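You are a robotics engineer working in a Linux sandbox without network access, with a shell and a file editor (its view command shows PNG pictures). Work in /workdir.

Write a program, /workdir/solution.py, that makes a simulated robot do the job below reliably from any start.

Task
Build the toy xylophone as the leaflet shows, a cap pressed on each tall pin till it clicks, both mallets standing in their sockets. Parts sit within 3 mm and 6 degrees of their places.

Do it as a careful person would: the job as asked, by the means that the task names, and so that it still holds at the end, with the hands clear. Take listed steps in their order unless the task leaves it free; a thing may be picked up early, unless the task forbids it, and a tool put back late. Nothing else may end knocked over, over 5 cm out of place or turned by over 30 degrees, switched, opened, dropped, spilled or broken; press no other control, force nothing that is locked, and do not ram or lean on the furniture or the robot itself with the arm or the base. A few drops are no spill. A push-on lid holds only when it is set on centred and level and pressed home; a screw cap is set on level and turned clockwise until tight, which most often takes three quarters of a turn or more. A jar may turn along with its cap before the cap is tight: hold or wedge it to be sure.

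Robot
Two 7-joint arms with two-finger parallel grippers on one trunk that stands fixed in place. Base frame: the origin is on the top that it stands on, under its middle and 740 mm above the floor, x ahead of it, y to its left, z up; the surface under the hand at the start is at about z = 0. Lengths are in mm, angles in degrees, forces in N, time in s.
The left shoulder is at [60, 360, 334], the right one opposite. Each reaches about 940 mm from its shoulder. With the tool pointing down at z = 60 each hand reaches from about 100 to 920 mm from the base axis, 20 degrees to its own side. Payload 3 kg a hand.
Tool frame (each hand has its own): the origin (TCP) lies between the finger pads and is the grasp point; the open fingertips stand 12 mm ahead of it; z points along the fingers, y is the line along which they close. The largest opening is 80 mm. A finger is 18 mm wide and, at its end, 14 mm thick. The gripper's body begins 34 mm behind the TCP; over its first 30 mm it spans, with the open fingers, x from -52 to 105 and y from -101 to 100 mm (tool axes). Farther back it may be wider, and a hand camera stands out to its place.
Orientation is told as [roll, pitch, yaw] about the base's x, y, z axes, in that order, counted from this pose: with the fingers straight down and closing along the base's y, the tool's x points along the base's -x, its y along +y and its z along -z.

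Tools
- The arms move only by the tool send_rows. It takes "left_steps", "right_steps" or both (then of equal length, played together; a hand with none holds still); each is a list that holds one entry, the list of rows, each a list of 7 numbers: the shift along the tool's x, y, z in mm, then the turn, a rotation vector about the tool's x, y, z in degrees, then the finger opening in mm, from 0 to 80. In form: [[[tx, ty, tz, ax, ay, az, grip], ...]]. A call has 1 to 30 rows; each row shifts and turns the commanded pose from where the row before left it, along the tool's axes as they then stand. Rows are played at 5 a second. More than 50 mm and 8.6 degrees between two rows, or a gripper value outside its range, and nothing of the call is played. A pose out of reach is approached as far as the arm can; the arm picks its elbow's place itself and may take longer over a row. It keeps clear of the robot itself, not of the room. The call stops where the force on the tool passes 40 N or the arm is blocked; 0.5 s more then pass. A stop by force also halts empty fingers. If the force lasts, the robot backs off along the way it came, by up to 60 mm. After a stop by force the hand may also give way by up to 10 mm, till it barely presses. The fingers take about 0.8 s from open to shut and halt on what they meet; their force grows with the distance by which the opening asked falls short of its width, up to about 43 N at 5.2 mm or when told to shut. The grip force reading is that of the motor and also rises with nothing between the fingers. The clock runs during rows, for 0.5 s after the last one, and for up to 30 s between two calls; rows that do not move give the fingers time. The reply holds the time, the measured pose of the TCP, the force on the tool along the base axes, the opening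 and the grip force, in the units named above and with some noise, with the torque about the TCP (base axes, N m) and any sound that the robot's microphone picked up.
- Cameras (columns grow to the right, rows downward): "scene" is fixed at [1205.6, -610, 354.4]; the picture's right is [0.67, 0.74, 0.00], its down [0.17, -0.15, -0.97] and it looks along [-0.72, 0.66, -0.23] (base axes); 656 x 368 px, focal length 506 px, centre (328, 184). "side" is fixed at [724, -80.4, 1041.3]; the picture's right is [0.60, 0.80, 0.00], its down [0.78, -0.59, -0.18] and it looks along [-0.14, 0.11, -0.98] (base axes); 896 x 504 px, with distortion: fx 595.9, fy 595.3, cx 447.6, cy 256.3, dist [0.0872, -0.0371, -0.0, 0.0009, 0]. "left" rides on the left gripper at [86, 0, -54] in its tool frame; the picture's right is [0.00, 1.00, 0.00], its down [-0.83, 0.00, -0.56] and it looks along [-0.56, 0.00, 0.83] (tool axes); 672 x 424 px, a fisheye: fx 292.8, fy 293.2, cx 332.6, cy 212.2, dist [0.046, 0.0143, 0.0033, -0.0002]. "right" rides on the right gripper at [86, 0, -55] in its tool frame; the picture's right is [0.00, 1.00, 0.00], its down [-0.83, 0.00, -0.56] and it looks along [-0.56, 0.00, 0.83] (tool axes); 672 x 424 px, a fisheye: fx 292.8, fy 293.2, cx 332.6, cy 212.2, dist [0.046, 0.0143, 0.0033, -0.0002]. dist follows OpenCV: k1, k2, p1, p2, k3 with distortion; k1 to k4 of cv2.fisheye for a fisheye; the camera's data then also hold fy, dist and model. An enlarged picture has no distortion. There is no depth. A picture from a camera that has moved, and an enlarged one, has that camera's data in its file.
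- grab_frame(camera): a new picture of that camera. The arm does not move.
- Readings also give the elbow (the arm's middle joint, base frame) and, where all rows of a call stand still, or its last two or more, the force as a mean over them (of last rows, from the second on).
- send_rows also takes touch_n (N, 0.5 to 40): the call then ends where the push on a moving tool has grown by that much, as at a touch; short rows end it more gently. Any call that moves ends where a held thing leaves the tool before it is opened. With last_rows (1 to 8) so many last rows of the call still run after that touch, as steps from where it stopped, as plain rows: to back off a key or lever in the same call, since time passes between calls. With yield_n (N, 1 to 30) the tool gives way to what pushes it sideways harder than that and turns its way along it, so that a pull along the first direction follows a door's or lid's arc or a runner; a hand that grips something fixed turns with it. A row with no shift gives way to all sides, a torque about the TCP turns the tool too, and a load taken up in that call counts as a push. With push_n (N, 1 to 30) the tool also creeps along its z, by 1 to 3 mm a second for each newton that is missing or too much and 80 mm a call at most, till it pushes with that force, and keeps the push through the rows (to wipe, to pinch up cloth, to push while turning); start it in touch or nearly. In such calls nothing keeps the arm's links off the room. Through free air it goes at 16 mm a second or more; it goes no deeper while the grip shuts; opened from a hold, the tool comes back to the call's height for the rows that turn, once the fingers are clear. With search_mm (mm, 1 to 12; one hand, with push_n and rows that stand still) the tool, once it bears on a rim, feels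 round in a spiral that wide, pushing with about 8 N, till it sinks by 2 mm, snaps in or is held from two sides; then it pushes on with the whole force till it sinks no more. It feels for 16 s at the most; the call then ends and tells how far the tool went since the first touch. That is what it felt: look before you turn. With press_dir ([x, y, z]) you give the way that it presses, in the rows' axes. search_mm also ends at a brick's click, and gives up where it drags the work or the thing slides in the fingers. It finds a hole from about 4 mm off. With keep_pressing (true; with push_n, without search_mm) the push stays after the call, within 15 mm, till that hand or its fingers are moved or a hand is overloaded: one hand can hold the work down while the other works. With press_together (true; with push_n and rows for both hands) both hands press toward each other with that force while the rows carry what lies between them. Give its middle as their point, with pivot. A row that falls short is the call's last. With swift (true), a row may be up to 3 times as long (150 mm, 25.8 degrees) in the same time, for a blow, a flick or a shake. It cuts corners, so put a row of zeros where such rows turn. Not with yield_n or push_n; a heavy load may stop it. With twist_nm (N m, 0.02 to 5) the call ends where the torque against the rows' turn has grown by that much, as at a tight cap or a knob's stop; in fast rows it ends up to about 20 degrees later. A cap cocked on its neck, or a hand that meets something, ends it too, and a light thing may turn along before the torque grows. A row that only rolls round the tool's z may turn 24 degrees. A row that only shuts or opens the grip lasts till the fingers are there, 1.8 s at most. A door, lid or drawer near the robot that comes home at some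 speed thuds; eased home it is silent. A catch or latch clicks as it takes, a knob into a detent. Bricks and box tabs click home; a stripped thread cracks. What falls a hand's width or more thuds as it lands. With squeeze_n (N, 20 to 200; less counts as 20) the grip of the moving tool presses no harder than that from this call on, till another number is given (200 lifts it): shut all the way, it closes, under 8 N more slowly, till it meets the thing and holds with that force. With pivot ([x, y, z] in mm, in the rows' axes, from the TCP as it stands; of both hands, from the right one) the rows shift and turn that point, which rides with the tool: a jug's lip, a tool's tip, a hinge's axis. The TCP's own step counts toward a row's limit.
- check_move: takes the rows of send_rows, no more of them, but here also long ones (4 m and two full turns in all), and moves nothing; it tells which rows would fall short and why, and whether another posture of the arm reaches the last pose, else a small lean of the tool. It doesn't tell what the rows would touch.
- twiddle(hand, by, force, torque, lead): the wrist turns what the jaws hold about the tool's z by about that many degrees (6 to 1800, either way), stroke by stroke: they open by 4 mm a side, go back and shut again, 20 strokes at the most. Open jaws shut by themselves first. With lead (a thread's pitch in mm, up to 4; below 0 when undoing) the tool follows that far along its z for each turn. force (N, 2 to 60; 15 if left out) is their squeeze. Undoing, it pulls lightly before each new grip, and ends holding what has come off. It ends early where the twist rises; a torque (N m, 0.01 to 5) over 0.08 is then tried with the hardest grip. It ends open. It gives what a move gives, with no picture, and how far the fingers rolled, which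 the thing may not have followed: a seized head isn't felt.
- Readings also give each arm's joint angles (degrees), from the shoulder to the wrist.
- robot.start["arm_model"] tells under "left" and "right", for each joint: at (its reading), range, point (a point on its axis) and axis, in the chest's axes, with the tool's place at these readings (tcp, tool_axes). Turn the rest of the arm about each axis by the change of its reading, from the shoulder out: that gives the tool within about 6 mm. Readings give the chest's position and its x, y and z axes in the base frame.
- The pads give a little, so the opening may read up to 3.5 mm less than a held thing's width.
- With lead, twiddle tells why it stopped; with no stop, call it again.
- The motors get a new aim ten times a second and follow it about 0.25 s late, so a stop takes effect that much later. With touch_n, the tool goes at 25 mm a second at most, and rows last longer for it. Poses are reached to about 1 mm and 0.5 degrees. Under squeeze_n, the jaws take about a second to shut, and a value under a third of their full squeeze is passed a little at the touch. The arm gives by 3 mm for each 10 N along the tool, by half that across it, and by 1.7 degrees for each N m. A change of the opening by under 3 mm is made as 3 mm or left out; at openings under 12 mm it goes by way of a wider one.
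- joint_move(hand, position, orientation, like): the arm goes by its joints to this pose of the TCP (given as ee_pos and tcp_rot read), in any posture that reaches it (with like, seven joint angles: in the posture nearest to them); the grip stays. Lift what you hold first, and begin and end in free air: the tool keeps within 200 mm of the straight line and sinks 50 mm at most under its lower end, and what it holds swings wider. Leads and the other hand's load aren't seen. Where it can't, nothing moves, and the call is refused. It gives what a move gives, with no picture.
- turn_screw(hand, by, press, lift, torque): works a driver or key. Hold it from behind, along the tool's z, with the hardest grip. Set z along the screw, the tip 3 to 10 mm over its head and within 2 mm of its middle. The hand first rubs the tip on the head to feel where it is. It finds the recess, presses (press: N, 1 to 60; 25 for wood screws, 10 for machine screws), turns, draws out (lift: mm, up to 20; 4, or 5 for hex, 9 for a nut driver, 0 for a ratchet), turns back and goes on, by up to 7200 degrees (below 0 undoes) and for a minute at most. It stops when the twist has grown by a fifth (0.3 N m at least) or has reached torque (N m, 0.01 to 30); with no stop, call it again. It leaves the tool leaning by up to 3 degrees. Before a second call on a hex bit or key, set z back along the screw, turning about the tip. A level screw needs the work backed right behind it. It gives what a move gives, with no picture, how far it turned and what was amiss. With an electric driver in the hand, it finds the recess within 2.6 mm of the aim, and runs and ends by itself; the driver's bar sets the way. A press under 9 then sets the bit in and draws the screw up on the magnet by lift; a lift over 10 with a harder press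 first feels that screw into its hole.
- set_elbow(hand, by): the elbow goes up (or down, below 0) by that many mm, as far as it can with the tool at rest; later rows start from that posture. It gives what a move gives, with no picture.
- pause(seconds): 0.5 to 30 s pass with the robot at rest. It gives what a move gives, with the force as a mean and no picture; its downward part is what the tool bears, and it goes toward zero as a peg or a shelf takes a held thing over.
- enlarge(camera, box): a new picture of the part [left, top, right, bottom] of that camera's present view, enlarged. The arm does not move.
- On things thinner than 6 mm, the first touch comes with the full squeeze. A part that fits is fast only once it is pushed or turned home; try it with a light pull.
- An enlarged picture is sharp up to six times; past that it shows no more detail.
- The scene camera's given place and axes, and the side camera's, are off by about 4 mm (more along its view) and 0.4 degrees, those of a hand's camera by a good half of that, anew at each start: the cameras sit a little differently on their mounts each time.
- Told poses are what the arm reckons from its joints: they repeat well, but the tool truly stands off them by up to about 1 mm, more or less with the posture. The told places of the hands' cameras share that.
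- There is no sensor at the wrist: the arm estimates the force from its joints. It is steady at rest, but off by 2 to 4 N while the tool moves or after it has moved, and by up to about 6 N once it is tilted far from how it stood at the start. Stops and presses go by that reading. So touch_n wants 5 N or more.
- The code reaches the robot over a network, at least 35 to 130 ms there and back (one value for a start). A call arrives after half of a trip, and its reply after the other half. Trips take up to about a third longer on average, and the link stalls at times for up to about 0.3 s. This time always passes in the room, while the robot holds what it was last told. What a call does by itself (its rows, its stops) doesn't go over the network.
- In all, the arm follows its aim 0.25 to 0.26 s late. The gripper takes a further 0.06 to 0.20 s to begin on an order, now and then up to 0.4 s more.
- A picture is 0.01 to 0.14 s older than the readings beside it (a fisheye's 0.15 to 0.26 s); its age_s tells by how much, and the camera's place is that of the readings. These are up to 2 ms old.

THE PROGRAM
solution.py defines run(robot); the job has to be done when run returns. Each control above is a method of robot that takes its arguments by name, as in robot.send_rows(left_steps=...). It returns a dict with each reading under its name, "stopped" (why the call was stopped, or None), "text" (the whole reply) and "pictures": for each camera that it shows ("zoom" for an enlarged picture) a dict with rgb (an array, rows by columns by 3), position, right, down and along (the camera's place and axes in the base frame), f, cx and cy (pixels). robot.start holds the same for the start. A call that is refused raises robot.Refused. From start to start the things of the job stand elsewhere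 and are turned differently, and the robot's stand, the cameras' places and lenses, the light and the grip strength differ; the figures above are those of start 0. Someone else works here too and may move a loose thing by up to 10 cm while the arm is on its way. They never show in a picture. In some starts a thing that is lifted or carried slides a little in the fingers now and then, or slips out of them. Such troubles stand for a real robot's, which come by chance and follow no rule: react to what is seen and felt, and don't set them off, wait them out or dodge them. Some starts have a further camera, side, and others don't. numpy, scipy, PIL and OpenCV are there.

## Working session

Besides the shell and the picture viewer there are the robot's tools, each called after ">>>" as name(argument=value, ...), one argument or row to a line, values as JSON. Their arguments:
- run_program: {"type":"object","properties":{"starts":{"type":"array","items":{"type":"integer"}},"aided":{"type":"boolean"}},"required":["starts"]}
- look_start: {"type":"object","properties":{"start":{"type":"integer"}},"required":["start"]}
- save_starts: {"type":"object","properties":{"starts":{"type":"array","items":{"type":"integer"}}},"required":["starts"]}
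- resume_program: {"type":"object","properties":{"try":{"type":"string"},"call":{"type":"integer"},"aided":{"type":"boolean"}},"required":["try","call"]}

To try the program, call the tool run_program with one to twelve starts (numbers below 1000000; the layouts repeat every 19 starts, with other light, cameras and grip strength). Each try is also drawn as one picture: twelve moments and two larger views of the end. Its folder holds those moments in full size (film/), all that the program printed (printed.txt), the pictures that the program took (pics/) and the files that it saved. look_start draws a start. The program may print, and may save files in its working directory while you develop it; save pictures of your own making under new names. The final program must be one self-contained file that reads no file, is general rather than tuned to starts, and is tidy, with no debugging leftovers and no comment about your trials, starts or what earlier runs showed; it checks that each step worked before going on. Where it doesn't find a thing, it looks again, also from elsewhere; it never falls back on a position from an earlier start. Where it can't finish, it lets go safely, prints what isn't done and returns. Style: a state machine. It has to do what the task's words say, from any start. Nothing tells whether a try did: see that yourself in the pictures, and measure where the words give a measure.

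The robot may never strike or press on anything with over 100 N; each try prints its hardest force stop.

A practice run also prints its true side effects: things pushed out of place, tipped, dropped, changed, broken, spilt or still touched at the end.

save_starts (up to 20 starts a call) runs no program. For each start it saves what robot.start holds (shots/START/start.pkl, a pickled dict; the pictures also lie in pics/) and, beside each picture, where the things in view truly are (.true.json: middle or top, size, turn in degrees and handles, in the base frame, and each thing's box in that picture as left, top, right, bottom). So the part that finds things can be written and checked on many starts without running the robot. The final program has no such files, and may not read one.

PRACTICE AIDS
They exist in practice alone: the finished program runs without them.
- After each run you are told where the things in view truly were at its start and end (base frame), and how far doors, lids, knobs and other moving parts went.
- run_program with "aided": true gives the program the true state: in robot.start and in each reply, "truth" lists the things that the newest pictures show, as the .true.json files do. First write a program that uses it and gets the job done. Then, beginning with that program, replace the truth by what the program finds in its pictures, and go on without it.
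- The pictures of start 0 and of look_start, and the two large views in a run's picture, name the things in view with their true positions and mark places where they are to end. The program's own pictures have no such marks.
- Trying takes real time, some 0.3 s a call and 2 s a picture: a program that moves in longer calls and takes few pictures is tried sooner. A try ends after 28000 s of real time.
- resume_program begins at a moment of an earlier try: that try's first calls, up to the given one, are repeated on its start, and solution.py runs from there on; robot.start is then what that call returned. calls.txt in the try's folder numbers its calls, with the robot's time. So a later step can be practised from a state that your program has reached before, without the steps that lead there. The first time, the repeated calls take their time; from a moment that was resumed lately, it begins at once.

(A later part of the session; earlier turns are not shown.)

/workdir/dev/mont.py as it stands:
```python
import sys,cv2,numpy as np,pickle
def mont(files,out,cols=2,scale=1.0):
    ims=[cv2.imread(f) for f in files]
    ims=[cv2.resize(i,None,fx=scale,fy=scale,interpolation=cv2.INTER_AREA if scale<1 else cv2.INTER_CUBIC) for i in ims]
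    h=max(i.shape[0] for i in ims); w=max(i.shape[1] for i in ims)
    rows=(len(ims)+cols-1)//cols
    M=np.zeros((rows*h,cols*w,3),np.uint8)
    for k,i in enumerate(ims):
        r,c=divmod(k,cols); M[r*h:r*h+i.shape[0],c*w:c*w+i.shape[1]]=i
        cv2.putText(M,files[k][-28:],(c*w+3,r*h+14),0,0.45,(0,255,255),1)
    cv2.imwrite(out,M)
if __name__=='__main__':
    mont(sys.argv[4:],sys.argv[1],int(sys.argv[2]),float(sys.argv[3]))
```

View /workdir/start0/pics/000_side.png

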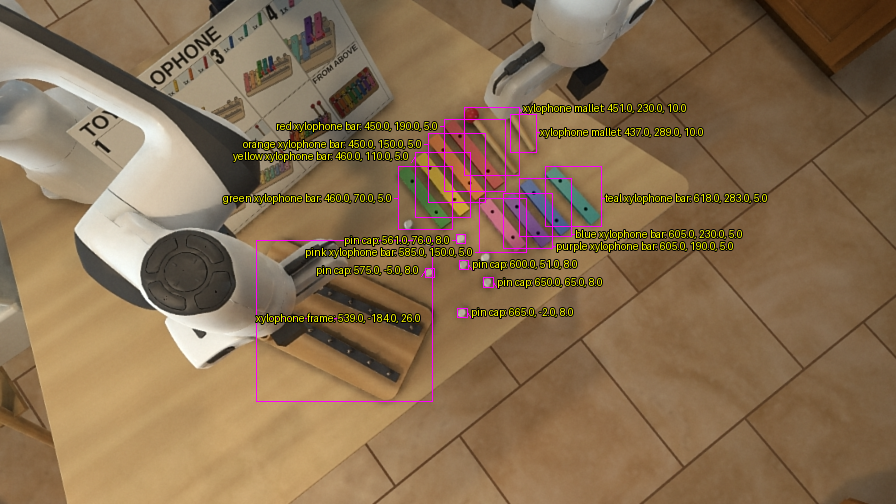

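View /workdir/v/a.png

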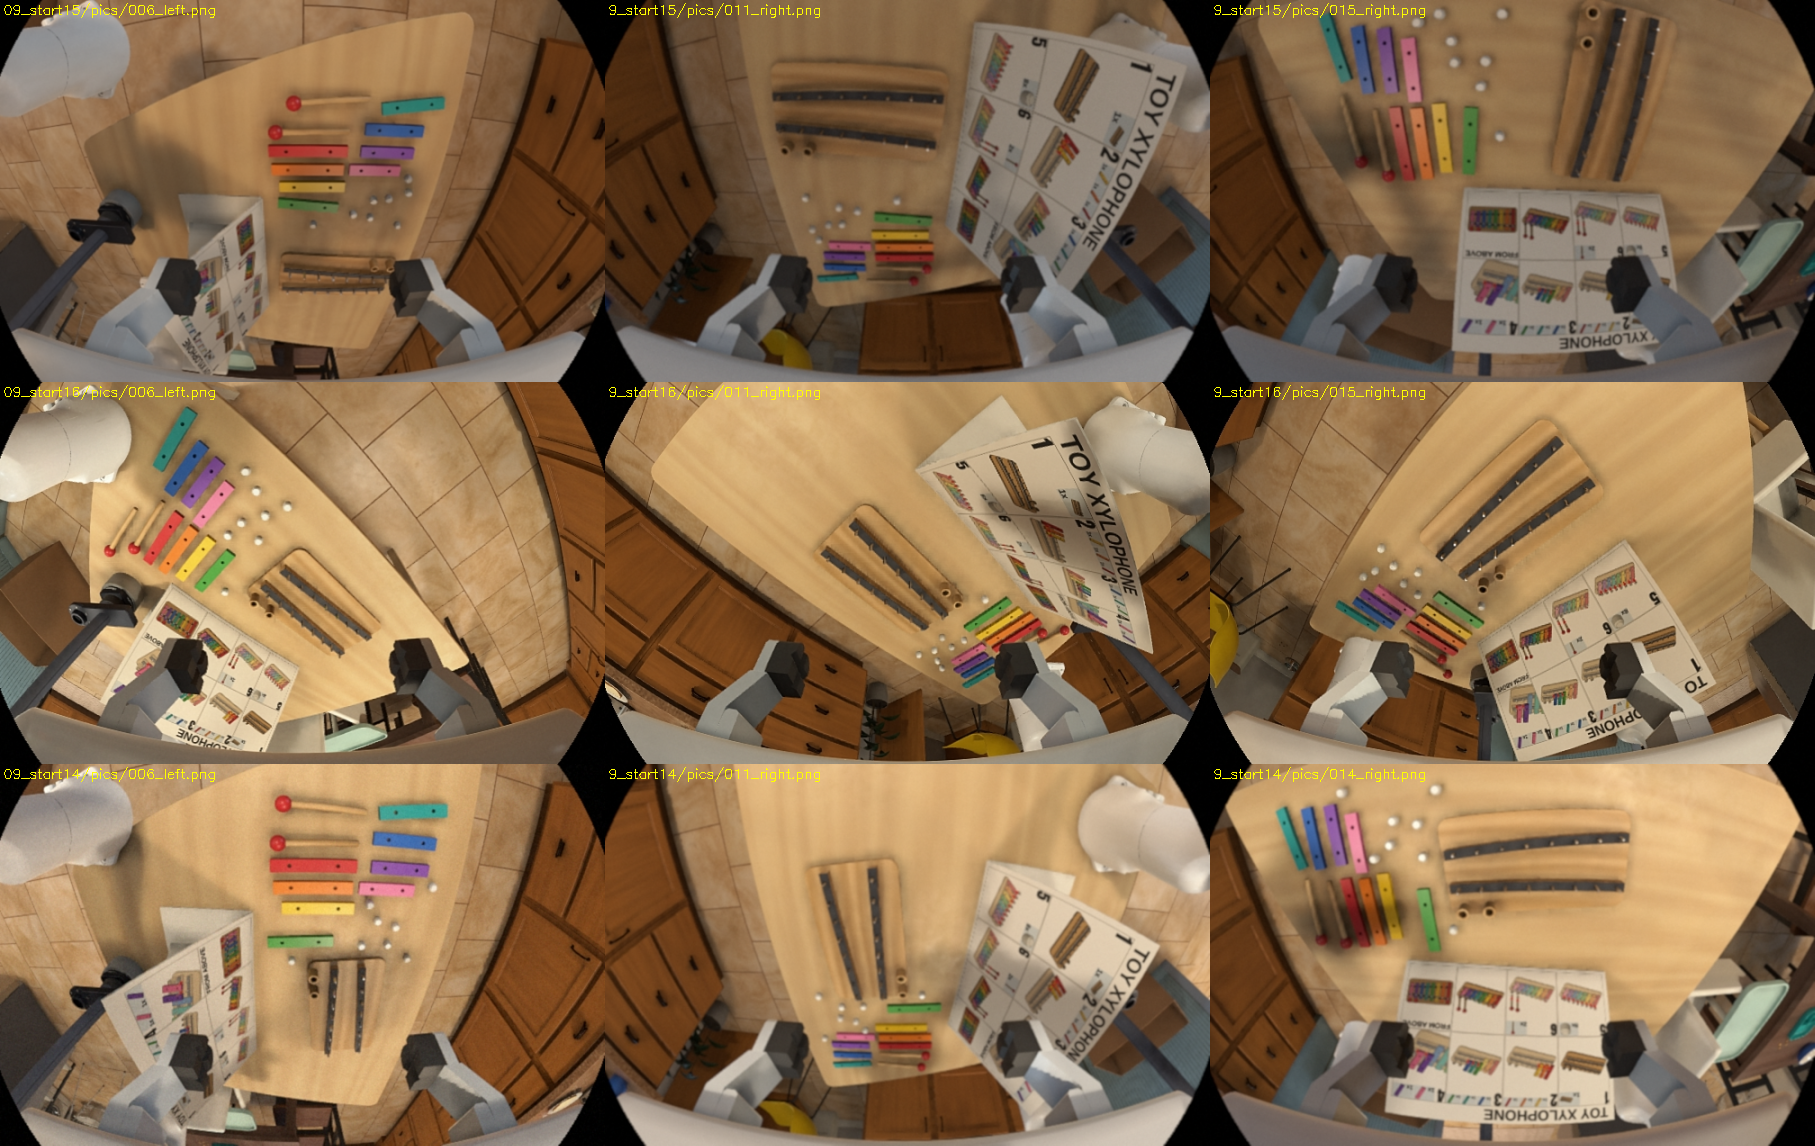

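```bash
cd /workdir; cat > dev/xbase.py <<'E'
import numpy as np, cv2, time, pickle
from scipy.spatial.transform import Rotation as Rot
R0=np.diag([-1.,1,-1])
def rot_of(rpy): return Rot.from_euler('xyz',rpy,degrees=True).as_matrix()@R0
def rpy_of(R): return Rot.from_matrix(R@R0).as_euler('xyz',degrees=True)
def yawR(y): return rot_of([0,0,y])
class Arm:
    def __init__(s,robot,name):
        s.r=robot;s.n=name;s.last=robot.start;s.sync();s.g=float(np.clip(robot.start[name+'_grip_width'],0,80))
    def sync(s):
        s.p=np.array(s.last[s.n+'_ee_pos'],float);s.R=rot_of(s.last[s.n+'_tcp_rot'])
    def rows(s,p,R,g,step=40,astep=8):
        p=np.array(p,float)
        rv=Rot.from_matrix(s.R.T@R).as_rotvec()
        n=int(max(1,np.ceil(np.linalg.norm(p-s.p)/step),np.ceil(np.degrees(np.linalg.norm(rv))/astep)))
        out=[];Rc=s.R.copy();d=(p-s.p)/n
        for i in range(n):
            out.append([*map(float,Rc.T@d),*map(float,np.degrees(rv/n)),float(g)])
            Rc=Rc@Rot.from_rotvec(rv/n).as_matrix()
        s.p=p;s.R=R;s.g=g
        return out
    def go(s,p=None,R=None,g=None,step=40,tag='',still=0,**k):
        rows=s.rows(s.p if p is None else p,s.R if R is None else R,s.g if g is None else g,step)
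        rows+=[[0,0,0,0,0,0,float(s.g)]]*still
        while rows:
            s.last=s.r.send_rows(**{s.n+'_steps':[rows[:30]]},**k);rows=rows[30:]
        l=s.last
        if l['stopped'] or 'push_n' in k: s.sync()
        if tag or l['stopped']:
            print(tag,s.n,l[s.n+'_ee_pos'],l[s.n+'_tcp_rot'],'F',l[s.n+'_force'],'w',l[s.n+'_grip_width'],l[s.n+'_grasp_force'],l['stopped'],'t',l['t'],[x for x in l['text'].split('\n') if 'sound' in x.lower() or 'heard' in x.lower() or 'click' in x.lower()])
        return l
    def exact(s,p,R=None,n=2):
        s.go(p,R,still=1)
        for i in range(n):
            e=np.array(p)-s.last[s.n+'_ee_pos']
            if abs(e).max()<.25: break
            s.go(s.p+e*.8,still=1)
def snap(robot,cam,P,half):
    c=robot.start['pictures'][cam];A=np.array([c['right'],c['down'],c['along']]);q=A@(np.array(P)-c['position'])
    u,v=c['cx']+c['f']*q[0]/q[2],c['cy']+c['f']*q[1]/q[2];h=half*c['f']/q[2]
    return robot.enlarge(camera=cam,box=[int(u-h),int(v-h),int(u+h),int(v+h)])
def truth(r,word):
    for t in r.get('truth',[]):
        if word in t['name']: print('   T',t['name'],t['centre'],t['yaw'],t['tilt'])
E
cat > dev/x1.py <<'E'
LEN=[150,141.6,133.6,129.8,122.6,115.7,109.2,106.1]
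def run(robot):
    L=Arm(robot,'left');R=Arm(robot,'right')
    fv=dict(x=539.,y=-184.,yaw=-153.)
    a=np.radians(fv['yaw']);ex=np.array([np.cos(a),np.sin(a),0]);ey=np.array([-np.sin(a),np.cos(a),0]);o=np.array([fv['x'],fv['y'],0])
    L.go([380,560,420])
    for k,(bx,by,dep,op) in enumerate([(450,190,6,26),(450,150,8,28),(460,110,5,30)]):
        R.go([bx,by,150],yawR(0),op)
        R.exact([bx,by,30])
        R.go([bx,by,12+10-dep],step=5,touch_n=8,tag='down')
        snap(robot,'scene',[bx,by,15],70)
        R.go(g=15,still=3,tag='shut')
        R.go([bx,by,100],tag='up')
        r=robot.enlarge(camera='right',box=[186,100,486,400]);truth(r,'bar')
        p=o+ex*(k-3.5)*37
        R.go(p+[0,0,100],yawR(fv['yaw']+270))
        R.exact(p+[0,0,52+4+12+10-dep])
        r=robot.enlarge(camera='right',box=[186,100,486,400])
        R.go(p+[0,0,41+12],step=3,touch_n=6,tag='insert')
        snap(robot,'scene',p+[0,0,40],80)
        R.go(g=28,still=3,tag='open')
        R.go(p+[0,0,100])
        r=snap(robot,'scene',p+[0,0,40],80);truth(r,'bar')
    for k,(cx,cy) in enumerate([(575,-5),(600,51)]):
        R.go([cx,cy,100],yawR(0),30)
        R.exact([cx,cy,16])
        R.go(g=8,still=3,tag='shut')
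        R.go([cx,cy,100],tag='up')
        robot.enlarge(camera='right',box=[266,150,406,290])
        p=o+ex*(k-3.5)*37+ey*.276*LEN[k]
        R.go(p+[0,0,100],yawR(fv['yaw']+180))
        R.exact(p+[0,0,51+4+16])
        robot.enlarge(camera='right',box=[266,150,406,290])
        for z in np.arange(68,52,-1.):
            l=R.go(p+[0,0,z],still=2,tag='cap z%d'%z)
            if abs(l['right_force'][2])>30:break
        print(l['text'])
        R.go(g=26,still=2)
        R.go(p+[0,0,100])
        r=snap(robot,'scene',p+[0,0,40],80);truth(r,'cap')
E
cat dev/xbase.py dev/x1.py > solution.py; cat shots/0/pics/*side*.true.json | head -c 1500
```

```text
{"time_s": 0.0, "things": [{"name": "xylophone frame", "centre": [539.0, -184.0, 26.0], "size": [310.0, 170.0, 51.0], "yaw": -153.0, "tilt": 0, "foot_top_z": [0.0, 51.0], "box": [256, 240, 432, 401]}, {"name": "red xylophone bar", "centre": [450.0, 190.0, 5.0], "size": [23.0, 150.0, 10.0], "yaw": -90.0, "tilt": 0, "foot_top_z": [0.0, 10.0], "box": [444, 119, 505, 191]}, {"name": "orange xylophone bar", "centre": [450.0, 150.0, 5.0], "size": [23.0, 142.0, 10.0], "yaw": -90.0, "tilt": 0, "foot_top_z": [0.0, 10.0], "box": [428, 133, 485, 202]}, {"name": "yellow xylophone bar", "centre": [460.0, 110.0, 5.0], "size": [23.0, 134.0, 10.0], "yaw": -90.0, "tilt": 0, "foot_top_z": [0.0, 10.0], "box": [415, 152, 470, 217]}, {"name": "green xylophone bar", "centre": [460.0, 70.0, 5.0], "size": [23.0, 130.0, 10.0], "yaw": -90.0, "tilt": 0, "foot_top_z": [0.0, 10.0], "box": [398, 166, 452, 229]}, {"name": "teal xylophone bar", "centre": [618.0, 283.0, 5.0], "size": [23.0, 123.0, 10.0], "yaw": -88.0, "tilt": 0, "foot_top_z": [0.0, 10.0], "box": [545, 166, 601, 226]}, {"name": "blue xylophone bar", "centre": [605.0, 230.0, 5.0], "size": [23.0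, 116.0, 10.0], "yaw": -90.0, "tilt": 0, "foot_top_z": [0.0, 10.0], "box": [519, 178, 571, 236]}, {"name": "purple xylophone bar", "centre": [605.0, 190.0, 5.0], "size": [23.0, 109.0, 10.0], "yaw": -90.0, "tilt": 0, "foot_top_z": [0.0, 10.0], "box": [503, 193, 552, 248]}, {"name": "pink xylophone bar", "centre": [585.0, 150.0, 5.0], "size": [23.0, 106.0,
```

>>> run_program(
  starts=[0],
  aided=true,
)

```text
start 0: the program ran to its end; ended at 135 s after 117 calls; force stops 1, the hardest at 40 N; side effects: none; picture: runs/010_start0/film.png
truly, at the start (base frame, mm): xylophone frame middle [539.0, -184.0, 26.0], turned -153.0 degrees; red xylophone bar middle [450.0, 190.0, 5.0], turned -90.0 degrees; orange xylophone bar middle [450.0, 150.0, 5.0], turned -90.0 degrees; yellow xylophone bar middle [460.0, 110.0, 5.0], turned -90.0 degrees; green xylophone bar middle [460.0, 70.0, 5.0], turned -90.0 degrees; teal xylophone bar middle [618.0, 283.0, 5.0], turned -88.0 degrees; blue xylophone bar middle [605.0, 230.0, 5.0], turned -90.0 degrees; purple xylophone bar middle [605.0, 190.0, 5.0], turned -90.0 degrees; pink xylophone bar middle [585.0, 150.0, 5.0], turned -90.0 degrees; xylophone mallet middle [451.0, 230.0, 10.0], turned -90.0 degrees; xylophone mallet middle [437.0, 289.0, 10.0], turned -96.0 degrees; pin cap middle [650.0, 65.0, 8.0], turned -160.0 degrees; pin cap middle [665.0, -2.0, 8.0], turned -17.0 degrees; pin cap middle [575.0, -5.0, 8.0], turned -44.0 degrees; pin cap middle [561.0, 76.0, 8.0], turned -152.0 degrees; pin cap middle [600.0, 51.0, 8.0], turned 104.0 degrees
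truly, at the end (base frame, mm): xylophone frame middle [539.0, -184.0, 26.0], turned -153.0 degrees; red xylophone bar middle [653.0, -125.0, 35.0], turned 27.0 degrees; orange xylophone bar middle [622.0, -142.0, 35.0], turned 27.0 degrees; yellow xylophone bar middle [460.0, 117.0, 5.0], turned -90.0 degrees; green xylophone bar middle [460.0, 70.0, 5.0], turned -90.0 degrees; teal xylophone bar middle [618.0, 283.0, 5.0], turned -88.0 degrees; blue xylophone bar middle [605.0, 230.0, 5.0], turned -90.0 degrees; purple xylophone bar middle [605.0, 190.0, 5.0], turned -90.0 degrees; pink xylophone bar middle [585.0, 150.0, 5.0], turned -90.0 degrees; xylophone mallet middle [451.0, 230.0, 10.0], turned -90.0 degrees; xylophone mallet middle [437.0, 289.0, 10.0], turned -96.0 degrees; pin cap middle [650.0, 65.0, 8.0], turned -160.0 degrees; pin cap middle [665.0, -2.0, 8.0], turned -17.0 degrees; pin cap middle [673.0, -162.0, 49.0], turned -17.0 degrees; pin cap middle [561.0, 76.0, 8.0], turned -152.0 degrees; pin cap middle [598.0, 44.0, 8.0], turned 105.0 degrees
 -177.5, 66.0] [0.1, -0.3, 26.8] F [0.4, 0.1, 1.6] w 7.9 0.1 None t 116.4 []
cap z66 right [639.5, -177.4, 64.9] [0.1, -0.3, 26.8] F [0.8, 0.5, 2.0] w 7.9 0.0 None t 117.5 []
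cap z65 right [639.4, -177.2, 63.8] [0.1, -0.3, 26.8] F [0.9, 0.7, 1.9] w 7.9 0.0 None t 118.7 []
cap z64 right [639.1, -177.2, 62.7] [0.1, -0.3, 26.8] F [0.9, 0.2, 1.9] w 7.9 0.0 None t 119.8 []
cap z63 right [639.3, -177.1, 61.5] [0.1, -0.3, 26.8] F [1.5, 0.3, 1.9] w 7.9 0.0 None t 121.0 []
cap z62 right [639.2, -176.9, 60.8] [0.1, -0.3, 26.8] F [0.8, 0.1, 2.2] w 7.9 0.1 None t 122.2 []
cap z61 right [639.1, -177.1, 59.5] [0.1, -0.3, 26.8] F [1.3, 0.3, 2.0] w 7.9 0.1 None t 123.3 []
cap z60 right [639.0, -177.1, 58.6] [0.1, -0.3, 26.8] F [1.2, -0.4, 2.0] w 7.9 0.1 None t 124.5 []
cap z59 right [639.2, -177.1, 57.5] [0.1, -0.3, 26.8] F [1.4, -0.6, 2.3] w 7.9 0.0 None t 125.6 []
cap z58 right [639.2, -177.0, 56.5] [0.1, -0.3, 26.8] F [1.1, -0.9, 2.2] w 7.9 0.0 None t 126.8 []
cap z57 right [639.2, -177.0, 55.6] [0.1, -0.3, 26.8] F [1.4, -0.7, 2.3] w 7.9 0.1 None t 127.9 []
cap z56 right [639.2, -176.9, 54.5] [0.1, -0.3, 26.8] F [1.7, 0.0, 2.3] w 7.9 0.0 None t 129.1 []
cap z55 right [639.3, -177.3, 53.6] [0.1, -0.3, 26.8] F [2.0, 0.4, 2.3] w 7.9 0.1 None t 130.2 []
cap z54 right [639.2, -176.9, 52.5] [0.1, -0.3, 26.8] F [1.6, 0.3, 2.2] w 7.9 0.0 None t 131.4 []
cap z53 right [639.3, -176.8, 51.8] [0.1, -0.3, 26.8] F [1.4, 0.2, 3.0] w 7.9 0.2 None t 132.5 []
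t: 132.5
left_ee_pos: [380.1, 559.7, 419.4]
left_tcp_rot: [0.0, 0.0, 0.0]
left_force: [-0.6, 0.0, -0.9]
left_mean force: [-0.57, 0.0, -0.87]
left_ft_torque: [-0.06, -0.16, -0.05]
left_grip_width: 79.9
left_grasp_force: 0.1
left_joint angles: [-8.5, -35.2, -18.8, 137.5, -11.0, 76.5, -21.5]
left_elbow: [-61.0, 369.1, 637.1]
right_ee_pos: [639.3, -176.8, 51.8]
right_tcp_rot: [0.1, -0.3, 26.8]
right_force: [1.4, 0.2, 3.0]
right_mean force: [1.48, 0.18, 2.98]
right_ft_torque: [0.19, 0.36, -0.07]
right_grip_width: 7.9
right_grasp_force: 0.2
right_joint angles: [1.5, 36.6, 15.7, 113.2, -17.4, 32.1, 2.2]
right_elbow: [311.9, -331.2, 539.9]
right joints allow a turn about the tool's z of: [160.0, -240.0]
chest position: [-0.0, -0.1, 334.0]
chest axes: [[1.0, 0.0, 0.0], [0.0, 1.0, 0.0], [0.0, 0.0, 1.0]]
stops so far: 1, the hardest at 40 N
   T pin cap [650.0, 65.0, 8.0] -160.0 0
   T pin cap [665.0, -2.0, 8.0] -17.0 0
   T pin cap [673.0, -162.0, 49.0] -17.0 0
   T pin cap [561.0, 76.0, 8.0] -152.0 0
   T pin cap [598.0, 44.0, 8.0] 105.0 0
```

```bash
cd /workdir; grep -v '^   T' runs/010_start0/printed.txt | head -75 | cut -c1-220; ls runs/010_start0/pics
```

```text
down right [449.4, 190.6, 16.1] [0.0, 0.1, -0.1] F [1.1, 0.2, 2.7] w 25.7 0.0 None t 10.5 []
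shut right [449.4, 190.5, 16.1] [0.0, 0.1, -0.1] F [1.0, 0.3, 2.7] w 21.6 42.6 None t 12.2 []
up right [449.5, 190.1, 100.0] [0.0, 0.1, -0.1] F [2.0, 1.5, 0.8] w 21.6 42.6 None t 13.4 []
insert right [654.3, -124.8, 53.7] [-0.1, -0.1, 117.1] F [0.3, 1.0, 2.3] w 21.6 41.8 None t 21.9 []
open right [654.2, -124.9, 53.4] [-0.1, -0.1, 117.1] F [0.4, 1.1, 2.5] w 27.6 0.1 None t 23.5 []
down right [449.7, 149.7, 14.2] [0.0, 0.0, 0.0] F [2.6, 0.5, 3.0] w 27.6 0.2 None t 32.7 []
shut right [449.7, 149.7, 14.2] [0.0, 0.0, 0.0] F [2.4, 0.7, 3.1] w 22.1 42.5 None t 34.5 []
up right [450.0, 150.0, 100.2] [0.0, 0.0, 0.0] F [1.0, 2.0, 1.5] w 22.1 42.9 None t 35.7 []
insert right [620.7, -141.6, 53.3] [-0.1, -0.1, 117.1] F [2.1, 0.8, 2.1] w 22.1 41.7 None t 42.1 []
open right [621.2, -141.8, 53.5] [0.0, -0.1, 117.1] F [1.3, 0.9, 1.6] w 28.1 0.0 None t 43.7 []
down right [460.3, 110.5, 21.5] [-0.2, -0.1, 0.1] F [2.0, 1.0, 1.7] w 31.0 0.1 stopped in row 3 (right hand): the force on the tool changed by as much as was asked; the commanded pose now lies on the row's line, as far a
shut right [460.0, 110.2, 21.6] [-0.2, -0.1, 0.1] F [3.1, 1.3, 2.5] w 14.9 0.1 None t 54.6 []
up right [459.4, 109.4, 99.6] [-0.2, -0.1, 0.1] F [2.5, -0.6, 0.5] w 14.9 0.0 None t 55.5 []
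insert right [587.8, -159.7, 51.4] [0.0, -0.2, 116.7] F [0.0, 0.6, 1.9] w 14.9 0.0 None t 64.3 []
open right [586.8, -159.3, 51.4] [0.1, -0.2, 116.7] F [-0.4, 0.5, 1.5] w 27.8 0.1 None t 65.9 []
shut right [574.9, -5.0, 16.2] [0.3, 0.3, -0.1] F [2.3, 1.5, -0.6] w 15.1 30.1 None t 74.7 []
up right [574.4, -6.1, 99.1] [0.2, 0.4, -0.1] F [2.5, -0.2, 0.6] w 15.1 30.8 None t 75.8 []
cap z68 right [672.5, -163.1, 66.3] [0.4, 0.1, 27.0] F [1.4, 1.3, 3.2] w 15.1 30.5 None t 81.6 []
cap z67 right [672.8, -162.8, 65.8] [0.4, 0.0, 27.0] F [2.3, 1.7, 3.9] w 15.1 30.7 None t 82.7 []
cap z66 right [672.6, -162.6, 65.3] [0.4, -0.1, 27.0] F [3.5, 3.4, 5.4] w 15.1 30.5 None t 83.9 []
cap z65 right [672.7, -162.3, 64.9] [0.4, -0.1, 27.0] F [3.6, 3.5, 5.3] w 15.1 30.4 None t 85.0 []
cap z64 right [673.0, -162.1, 62.5] [0.4, -0.1, 27.0] F [5.0, 2.9, 3.9] w 15.1 30.4 None t 86.2 []
cap z63 right [673.2, -162.1, 61.9] [0.4, 0.0, 27.0] F [4.9, 2.7, 4.1] w 15.1 30.4 None t 87.3 []
cap z62 right [673.0, -162.0, 60.8] [0.4, 0.0, 27.0] F [5.0, 2.9, 3.7] w 15.1 30.3 None t 88.5 []
cap z61 right [672.8, -162.2, 58.9] [0.4, 0.0, 27.0] F [5.1, 2.6, 4.0] w 15.1 31.0 None t 89.6 []
cap z60 right [672.8, -162.2, 58.4] [0.4, 0.0, 27.0] F [4.9, 3.0, 4.0] w 15.1 30.6 None t 90.8 []
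cap z59 right [672.8, -162.2, 58.3] [0.4, 0.0, 27.0] F [4.3, 2.6, 5.4] w 15.1 30.6 None t 91.9 []
cap z58 right [672.8, -162.2, 58.3] [0.3, 0.0, 27.0] F [3.4, 2.4, 7.3] w 15.1 30.3 None t 93.1 []
cap z57 right [672.9, -162.3, 58.2] [0.3, 0.0, 27.0] F [2.6, 1.9, 9.5] w 15.1 30.5 None t 94.2 []
cap z56 right [673.0, -162.3, 58.2] [0.3, -0.1, 27.0] F [1.5, 1.7, 11.5] w 15.1 29.8 None t 95.4 []
cap z55 right [673.1, -162.2, 58.1] [0.3, -0.1, 27.0] F [1.9, 0.4, 13.2] w 15.1 30.2 None t 96.5 []
cap z54 right [673.3, -162.3, 57.1] [0.3, 0.0, 27.0] F [0.0, 1.1, 14.8] w 15.1 30.4 None t 97.7 ['heard: snap']
cap z53 right [673.3, -162.3, 57.1] [0.3, 0.0, 27.0] F [-0.6, 0.8, 16.6] w 15.1 30.4 None t 98.8 []
t: 98.8
left_ee_pos: [380.0, 559.8, 419.6]
left_tcp_rot: [0.0, 0.0, 0.0]
left_force: [-2.4, 0.1, -0.7]
left_mean force: [-2.44, 0.16, -0.67]
left_ft_torque: [-0.11, -0.54, 0.01]
left_grip_width: 79.9
left_grasp_force: 0.1
left_joint angles: [-8.5, -35.2, -18.8, 137.5, -11.0, 76.5, -21.5]
left_elbow: [-61.0, 369.1, 637.1]
right_ee_pos: [673.3, -162.3, 57.1]
right_tcp_rot: [0.3, 0.0, 27.0]
right_force: [-0.6, 0.8, 16.6]
right_mean force: [-0.77, 0.84, 16.58]
right_ft_torque: [0.16, 0.48, -0.04]
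right_grip_width: 15.1
right_grasp_force: 30.4
right_joint angles: [0.0, 41.4, 18.7, 104.1, -19.7, 37.9, 3.1]
right_elbow: [327.0, -334.2, 520.2]
right joints allow a turn about the tool's z of: [160.0, -230.0]
chest position: [-0.1, -0.1, 334.0]
chest axes: [[1.0, 0.0, 0.0003], [0.0, 1.0, -0.0001], [-0.0003, 0.0001, 1.0]]
 right [600.4, 53.7, 26.5] [-0.3, -0.2, -0.3] F [0.6, -0.4, 5.4] w 30.0 0.2 stopped in row 2 (right hand): the force on the tool passed its limit at 40 N (the readings are from after the stop); the commanded pose is now 
shut right [603.3, 50.4, 26.6] [-0.2, -0.4, -0.5] F [-2.5, -5.8, 19.8] w 8.6 3.0 None t 108.2 []
up right [599.7, 50.7, 99.0] [0.1, -0.1, -0.4] F [1.4, -0.2, 0.0] w 7.9 0.0 None t 109.3 []
cap z68 right [639.4, -177.4, 67.0] [0.1, -0.3, 26.8] F [0.3, 0.6, 1.4] w 7.9 0.0 None t 115.2 []
cap z67 right [639.5, -177.5, 66.0] [0.1, -0.3, 26.8] F [0.4, 0.1, 1.6] w 7.9 0.1 None t 116.4 []
cap z66 right [639.5, -177.4, 64.9] [0.1, -0.3, 26.8] F [0.8, 0.5, 2.0] w 7.9 0.0 None t 117.5 []
cap z65 right [639.4, -177.2, 63.8] [0.1, -0.3, 26.8] F [0.9, 0.7, 1.9] w 7.9 0.0 None t 118.7 []
cap z64 right [639.1, -177.2, 62.7] [0.1, -0.3, 26.8] F [0.9, 0.2, 1.9] w 7.9 0.0 None t 119.8 []
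cap z63 right [639.3, -177.1, 61.5] [0.1, -0.3, 26.8] F [1.5, 0.3, 1.9] w 7.9 0.0 None t 121.0 []
cap z62 right [639.2, -176.9, 60.8] [0.1, -0.3, 26.8] F [0.8, 0.1, 2.2] w 7.9 0.1 None t 122.2 []
cap z61 right [639.1, -177.1, 59.5] [0.1, -0.3, 26.8] F [1.3, 0.3, 2.0] w 7.9 0.1 None t 123.3 []
cap z60 right [639.0, -177.1, 58.6] [0.1, -0.3, 26.8] F [1.2, -0.4, 2.0] w 7.9 0.1 None t 124.5 []
cap z59 right [639.2, -177.1, 57.5] [0.1, -0.3, 26.8] F [1.4, -0.6, 2.3] w 7.9 0.0 None t 125.6 []
cap z58 right [639.2, -177.0, 56.5] [0.1, -0.3, 26.8] F [1.1, -0.9, 2.2] w 7.9 0.0 None t 126.8 []
cap z57 right [639.2, -177.0, 55.6] [0.1, -0.3, 26.8] F [1.4, -0.7, 2.3] w 7.9 0.1 None t 127.9 []
cap z56 right [639.2, -176.9, 54.5] [0.1, -0.3, 26.8] F [1.7, 0.0, 2.3] w 7.9 0.0 None t 129.1 []
cap z55 right [639.3, -177.3, 53.6] [0.1, -0.3, 26.8] F [2.0, 0.4, 2.3] w 7.9 0.1 None t 130.2 []
cap z54 right [639.2, -176.9, 52.5] [0.1, -0.3, 26.8] F [1.6, 0.3, 2.2] w 7.9 0.0 None t 131.4 []
cap z53 right [639.3, -176.8, 51.8] [0.1, -0.3, 26.8] F [1.4, 0.2, 3.0] w 7.9 0.2 None t 132.5 []
t: 132.5
000_left.json
000_left.png
000_right.json
000_right.png
000_scene.json
000_scene.png
000_side.json
000_side.png
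008_zoom.json
008_zoom.png
012_zoom.json
012_zoom.png
018_zoom.json
018_zoom.png
020_zoom.json
020_zoom.png
024_zoom.json
024_zoom.png
031_zoom.json
031_zoom.png
035_zoom.json
035_zoom.png
039_zoom.json
039_zoom.png
041_zoom.json
041_zoom.png
044_zoom.json
044_zoom.png
051_zoom.json
051_zoom.png
055_zoom.json
055_zoom.png
061_zoom.json
061_zoom.png
063_zoom.json
063_zoom.png
067_zoom.json
067_zoom.png
074_zoom.json
074_zoom.png
080_zoom.json
080_zoom.png
103_zoom.json
103_zoom.png
111_zoom.json
111_zoom.png
117_zoom.json
117_zoom.png
139_zoom.json
139_zoom.png
```

```bash
cd /workdir; P=runs/010_start0/pics; python3 dev/mont.py v/a.png 4 0.66 $P/008_zoom.png $P/012_zoom.png $P/018_zoom.png $P/020_zoom.png $P/031_zoom.png $P/039_zoom.png $P/041_zoom.png $P/044_zoom.png $P/051_zoom.png $P/074_zoom.png $P/080_zoom.png $P/103_zoom.png; grep -v '^   T' runs/010_start0/printed.txt | sed -n '11p;58p'
```

```text
down right [460.3, 110.5, 21.5] [-0.2, -0.1, 0.1] F [2.0, 1.0, 1.7] w 31.0 0.1 stopped in row 3 (right hand): the force on the tool changed by as much as was asked; the commanded pose now lies on the row's line, as far along as the tool got t 53.0 []
up right [599.7, 50.7, 99.0] [0.1, -0.1, -0.4] F [1.4, -0.2, 0.0] w 7.9 0.0 None t 109.3 []
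```

View /workdir/v/a.png

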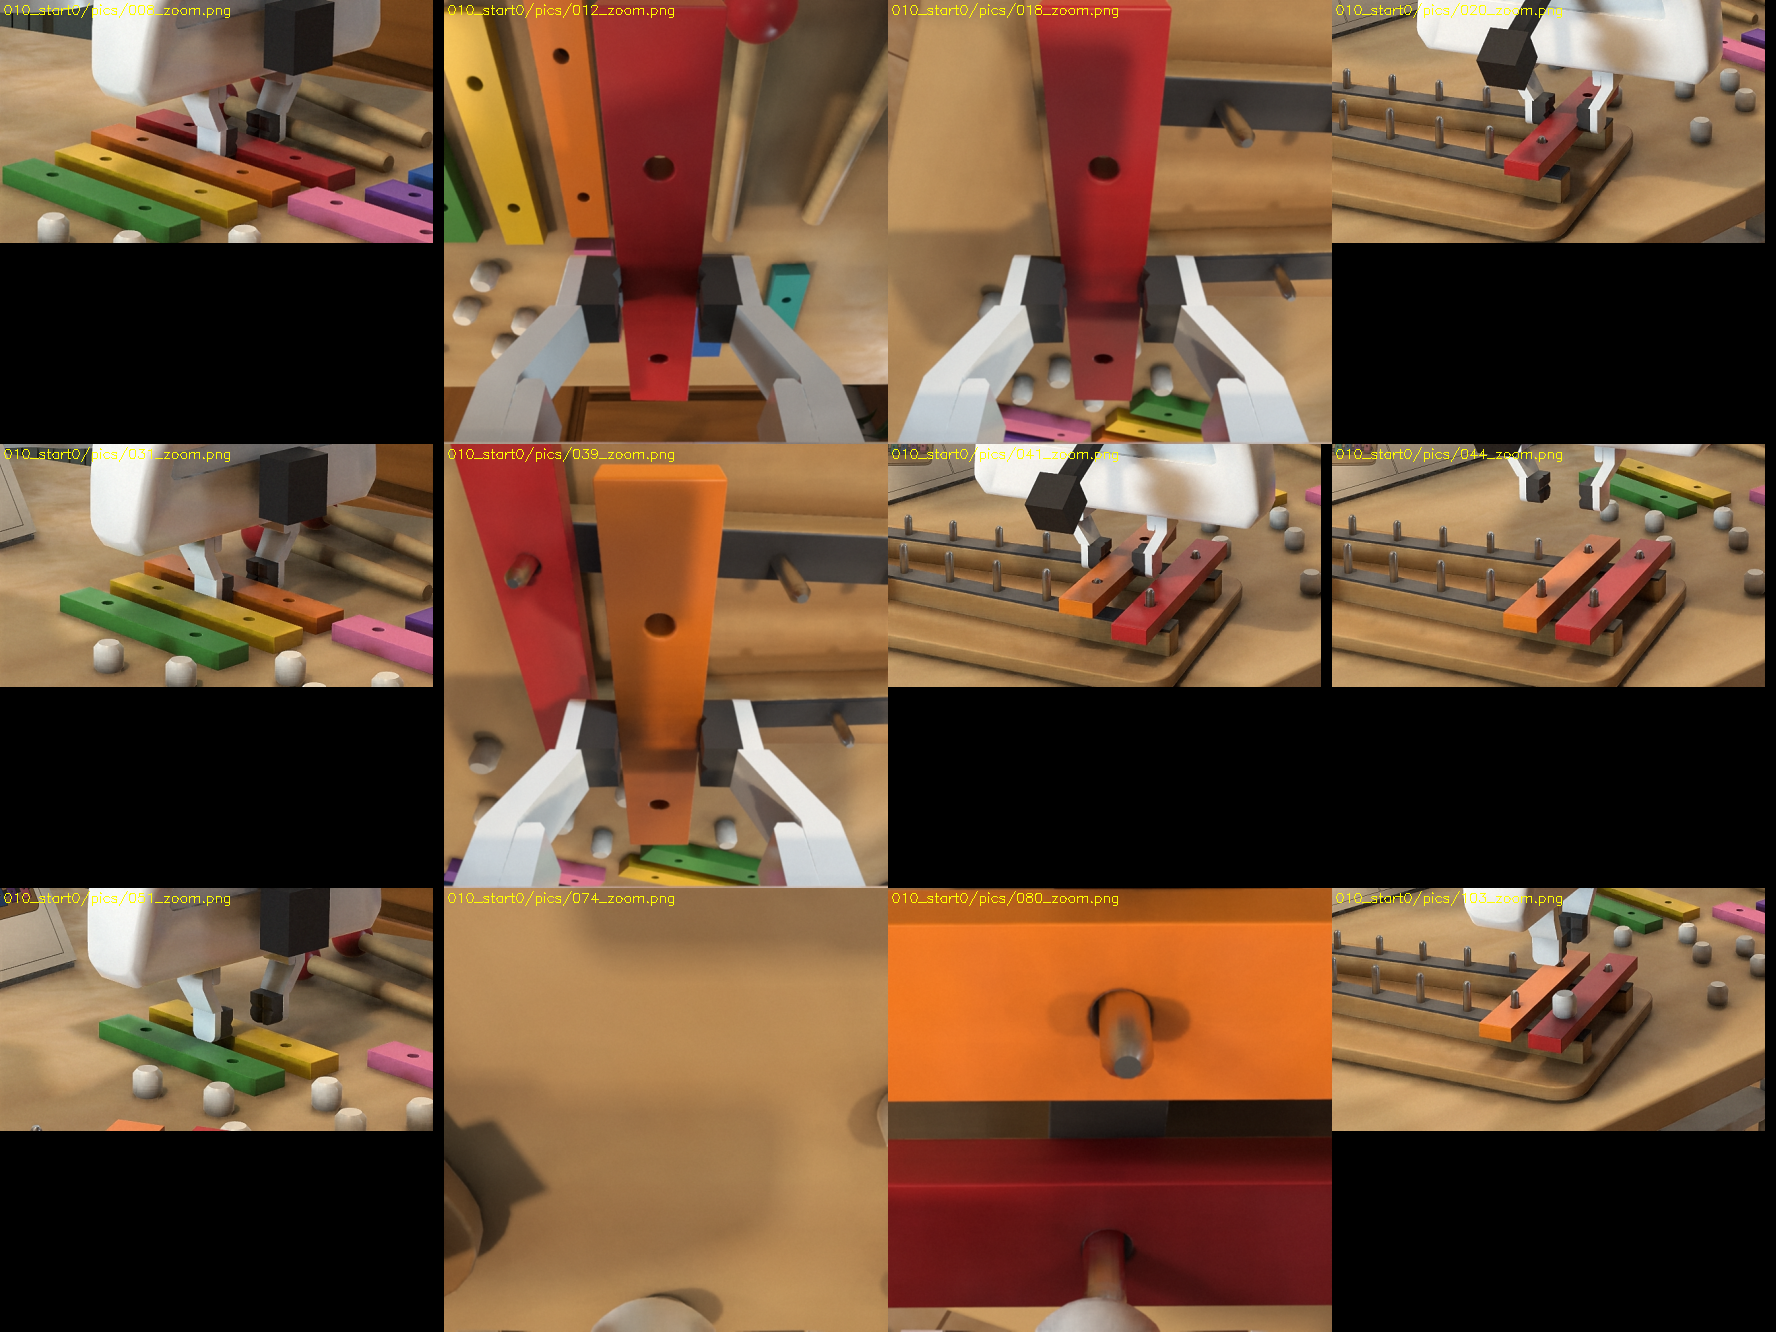

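```bash
cd /workdir; cat > dev/x2.py <<'E'
def axes(x,z):
    x=np.array(x,float);z=np.array(z,float);z/=np.linalg.norm(z);x-=z*(x@z);x/=np.linalg.norm(x);return np.array([x,np.cross(z,x),z]).T
def run(robot):
    L=Arm(robot,'left');R=Arm(robot,'right')
    a=np.radians(-153.);ex=np.array([np.cos(a),np.sin(a),0]);ey=np.array([-np.sin(a),np.cos(a),0]);o=np.array([539.,-184,0])
    R.go([500,-300,300])
    for (mx,my,yaw),sx in zip([(451,230,0),(437,289,-6)],(85,130)):
        u=np.array([np.cos(np.radians(yaw)),np.sin(np.radians(yaw)),0])
        p=np.array([mx,my,0])+5*u
        L.go(R=yawR(60));L.go(p+[0,0,150],yawR(180+yaw),20)
        L.exact(p+[0,0,35])
        L.go(p+[0,0,13.5],step=5,touch_n=8,tag='down')
        L.go(g=0,still=3,tag='shut')
        L.go(p+[0,0,100],tag='up')
        r=robot.grab_frame(camera='left');truth(r,'mallet')
        L.go([500,200,170],yawR(45));L.go(R=yawR(-90))
        c=np.sqrt(.5);d=np.array([0,c,-c]);zg=np.array([0,-c,-c])
        G=np.array([520,100,170.])
        Rg=axes(d,zg)@Rot.from_rotvec([0,np.radians(3.5),0]).as_matrix()
        L.go(G,Rg,tag='offer')
        ball=G+3.5*Rg[:,2]-65*d
        Rt=axes([-1,0,0],d)
        R.go(ball-70*d,Rt,40,tag='pre')
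        r=robot.grab_frame(camera='right');truth(r,'mallet');print(ball+60*d)
        R.exact(ball-2*d);R.go(tag='at',still=1)
        robot.enlarge(camera='right',box=[186,100,486,400])
        snap(robot,'scene',ball,130)
        R.go(g=0,still=3,tag='take')
        L.go(g=30,still=3,tag='let')
        L.go(G-60*zg);L.go([450,300,300],yawR(-45))
        robot.enlarge(camera='right',box=[186,100,486,400])
        s=o+ex*sx+ey*72
        R.go(R.p+[0,0,50],yawR(0));R.go(s+[0,0,215],yawR(27))
        R.exact(s+[0,0,37+134+2+8])
        r=robot.enlarge(camera='right',box=[276,70,396,190]);truth(r,'mallet');print(s)
        snap(robot,'scene',s+[0,0,100],130)
        for z in np.arange(174,130,-2.):
            l=R.go(s+[0,0,z],still=2,tag='z%d'%z)
            if abs(l['right_force'][2])>14:break
        R.go(R.p+[0,0,3],still=1)
        R.go(g=40,still=3);R.go(R.p+[0,0,80])
        r=snap(robot,'scene',s+[0,0,100],130);truth(r,'mallet')
        R.go([500,-300,300])
E
cat dev/xbase.py dev/x2.py > solution.py
```

```text
(no output)
```

>>> run_program(
  starts=[0],
  aided=true,
)

```text
start 0: the program ran to its end; ended at 156 s after 119 calls; force stops 0; side effects: none; picture: runs/011_start0/film.png
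truly, at the start (base frame, mm): xylophone frame middle [539.0, -184.0, 26.0], turned -153.0 degrees; red xylophone bar middle [450.0, 190.0, 5.0], turned -90.0 degrees; orange xylophone bar middle [450.0, 150.0, 5.0], turned -90.0 degrees; yellow xylophone bar middle [460.0, 110.0, 5.0], turned -90.0 degrees; green xylophone bar middle [460.0, 70.0, 5.0], turned -90.0 degrees; teal xylophone bar middle [618.0, 283.0, 5.0], turned -88.0 degrees; blue xylophone bar middle [605.0, 230.0, 5.0], turned -90.0 degrees; purple xylophone bar middle [605.0, 190.0, 5.0], turned -90.0 degrees; pink xylophone bar middle [585.0, 150.0, 5.0], turned -90.0 degrees; xylophone mallet middle [451.0, 230.0, 10.0], turned -90.0 degrees; xylophone mallet middle [437.0, 289.0, 10.0], turned -96.0 degrees; pin cap middle [650.0, 65.0, 8.0], turned -160.0 degrees; pin cap middle [665.0, -2.0, 8.0], turned -17.0 degrees; pin cap middle [575.0, -5.0, 8.0], turned -44.0 degrees; pin cap middle [561.0, 76.0, 8.0], turned -152.0 degrees; pin cap middle [600.0, 51.0, 8.0], turned 104.0 degrees
truly, at the end (base frame, mm): xylophone frame middle [539.0, -184.0, 26.0], turned -153.0 degrees; red xylophone bar middle [450.0, 190.0, 5.0], turned -90.0 degrees; orange xylophone bar middle [450.0, 150.0, 5.0], turned -90.0 degrees; yellow xylophone bar middle [460.0, 110.0, 5.0], turned -90.0 degrees; green xylophone bar middle [460.0, 70.0, 5.0], turned -90.0 degrees; teal xylophone bar middle [618.0, 283.0, 5.0], turned -88.0 degrees; blue xylophone bar middle [605.0, 230.0, 5.0], turned -90.0 degrees; purple xylophone bar middle [605.0, 190.0, 5.0], turned -90.0 degrees; pink xylophone bar middle [585.0, 150.0, 5.0], turned -90.0 degrees; xylophone mallet middle [451.0, 230.0, 10.0], turned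 -90.0 degrees; xylophone mallet middle [437.0, 289.0, 10.0], turned -96.0 degrees; pin cap middle [650.0, 65.0, 8.0], turned -160.0 degrees; pin cap middle [665.0, -2.0, 8.0], turned -17.0 degrees; pin cap middle [575.0, -5.0, 8.0], turned -44.0 degrees; pin cap middle [561.0, 76.0, 8.0], turned -152.0 degrees; pin cap middle [600.0, 51.0, 8.0], turned 104.0 degrees
, 1.1] w 0.0 33.7 None t 111.9 []
let left [524.4, 98.5, 197.9] [-0.1, -41.4, -89.6] F [-1.8, -2.2, 0.4] w 30.0 0.2 None t 113.6 []
   T xylophone mallet [451.0, 230.0, 10.0] -90.0 87
   T xylophone mallet [437.0, 289.0, 10.0] -96.0 87
[ 455.85646784 -307.17123471    0.        ]
z174 right [455.3, -307.1, 173.2] [0.2, 0.1, 26.9] F [2.5, -0.2, 1.4] w 0.0 32.9 None t 127.0 []
z172 right [455.4, -307.3, 171.2] [0.2, 0.1, 26.9] F [1.4, 0.9, 2.3] w 0.0 33.4 None t 128.1 []
z170 right [455.4, -307.1, 169.2] [0.2, 0.1, 26.9] F [2.5, -0.3, 1.6] w 0.0 33.2 None t 129.3 []
z168 right [455.3, -307.0, 167.4] [0.2, 0.1, 26.9] F [2.0, -0.3, 1.8] w 0.0 33.3 None t 130.4 []
z166 right [455.5, -307.2, 165.6] [0.2, 0.1, 26.9] F [1.9, 0.6, 1.8] w 0.0 33.6 None t 131.6 []
z164 right [455.5, -307.2, 163.7] [0.2, 0.1, 26.9] F [1.9, 0.5, 2.2] w 0.0 33.5 None t 132.7 []
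z162 right [455.5, -307.0, 161.6] [0.2, 0.1, 26.9] F [2.2, 0.9, 2.1] w 0.0 33.6 None t 133.9 []
z160 right [455.7, -307.0, 159.1] [0.2, 0.1, 26.9] F [1.2, 0.9, 2.1] w 0.0 32.8 None t 135.0 []
z158 right [455.7, -307.2, 156.9] [0.2, 0.1, 26.9] F [1.9, 1.3, 2.0] w 0.0 33.5 None t 136.2 []
z156 right [455.4, -306.9, 155.6] [0.2, 0.1, 26.9] F [1.6, 1.2, 2.7] w 0.0 33.2 None t 137.3 []
z154 right [455.1, -306.9, 153.5] [0.2, 0.1, 26.9] F [1.5, 0.9, 2.4] w 0.0 33.1 None t 138.5 []
z152 right [455.0, -307.1, 151.5] [0.2, 0.1, 26.9] F [1.2, 0.9, 2.9] w 0.0 33.0 None t 139.6 []
z150 right [455.1, -306.9, 149.3] [0.2, 0.1, 26.9] F [0.9, 1.0, 2.6] w 0.0 33.0 None t 140.8 []
z148 right [455.1, -306.9, 147.3] [0.2, 0.1, 26.9] F [0.3, 0.2, 2.8] w 0.0 33.4 None t 141.9 []
z146 right [455.0, -306.8, 145.3] [0.2, 0.1, 26.9] F [1.1, 0.8, 3.1] w 0.0 33.0 None t 143.1 []
z144 right [455.2, -306.9, 143.5] [0.2, 0.1, 26.9] F [1.2, 0.8, 3.0] w 0.0 33.3 None t 144.2 []
z142 right [455.2, -306.9, 141.2] [0.2, 0.1, 26.9] F [1.5, 0.5, 4.0] w 0.0 33.2 None t 145.4 []
z140 right [455.2, -306.9, 139.3] [0.2, 0.1, 26.9] F [1.6, 0.5, 4.2] w 0.0 33.5 None t 146.6 []
z138 right [454.9, -306.9, 137.3] [0.2, 0.1, 26.9] F [2.1, 0.4, 4.3] w 0.0 33.3 None t 147.7 []
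z136 right [455.0, -306.8, 135.5] [0.2, 0.1, 26.9] F [1.8, 0.1, 4.3] w 0.0 33.3 None t 148.9 []
z134 right [455.1, -306.8, 133.2] [0.2, 0.1, 26.9] F [2.2, 0.3, 3.6] w 0.0 32.9 None t 150.0 []
z132 right [455.0, -306.9, 131.0] [0.2, 0.1, 26.9] F [2.2, -0.2, 3.8] w 0.0 33.1 None t 151.2 []
   T xylophone mallet [451.0, 230.0, 10.0] -90.0 87
   T xylophone mallet [437.0, 289.0, 10.0] -96.0 87
```

```bash
cd /workdir; grep -v '^z1' runs/011_start0/printed.txt | head -20 | cut -c1-420
```

```text
 left [471.7, 232.9, 188.0] [0.5, 0.1, 153.9] F [-0.7, -1.4, 0.0] w 19.7 0.1 stopped in row 2 (left hand): the arm was blocked (forearm on something outside); the commanded pose is now the measured one t 8.8 []
 left [470.7, 231.5, 187.0] [0.9, 0.1, 154.0] F [-1.2, 0.2, -0.2] w 19.7 0.1 stopped in row 2 (left hand): the arm was blocked (forearm on something outside); the commanded pose is now the measured one t 10.5 []
 left [469.3, 231.2, 185.5] [1.4, 0.3, 154.0] F [-0.9, -0.4, -1.9] w 19.7 0.0 stopped in row 2 (left hand): the arm was blocked (forearm on something outside); the commanded pose is now the measured one t 12.3 []
down left [466.4, 228.9, 162.8] [2.5, 1.1, 154.1] F [-0.4, -0.8, -0.2] w 19.7 0.1 stopped in row 5 (left hand): the arm was blocked (forearm on something outside); the commanded pose is now the measured one t 15.9 []
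shut left [466.5, 227.8, 163.5] [2.7, 1.3, 154.1] F [-0.8, 0.6, -1.3] w 0.0 33.5 None t 17.5 []
up left [466.1, 227.2, 159.8] [2.8, 1.3, 154.1] F [0.8, 0.5, -0.4] w 0.0 32.9 None t 18.2 []
   T xylophone mallet [451.0, 230.0, 10.0] -90.0 87
   T xylophone mallet [437.0, 289.0, 10.0] -96.0 87
offer left [529.2, 98.3, 228.5] [-0.2, -41.7, -90.2] F [-1.1, -0.1, 2.7] w 0.0 33.6 None t 27.4 []
pre right [519.8, 2.0, 262.5] [45.2, 0.1, 0.2] F [1.7, -0.3, -0.4] w 40.1 0.0 None t 29.5 []
   T xylophone mallet [451.0, 230.0, 10.0] -90.0 87
   T xylophone mallet [437.0, 289.0, 10.0] -96.0 87
[520.          94.14529593 170.91418888]
at right [520.1, 51.1, 214.7] [45.2, 0.0, 0.1] F [1.7, -0.3, 0.2] w 40.1 0.0 None t 33.7 []
take right [520.1, 51.1, 214.6] [45.2, 0.0, 0.1] F [1.8, -0.3, 0.4] w 0.0 33.8 None t 35.6 []
let left [528.7, 98.1, 228.5] [-0.2, -41.6, -90.1] F [-1.4, -0.8, 1.5] w 30.0 0.1 None t 37.4 []
   T xylophone mallet [451.0, 230.0, 10.0] -90.0 87
   T xylophone mallet [437.0, 289.0, 10.0] -96.0 87
[ 495.95176143 -286.74166222    0.        ]
   T xylophone mallet [451.0, 230.0, 10.0] -90.0 87
```

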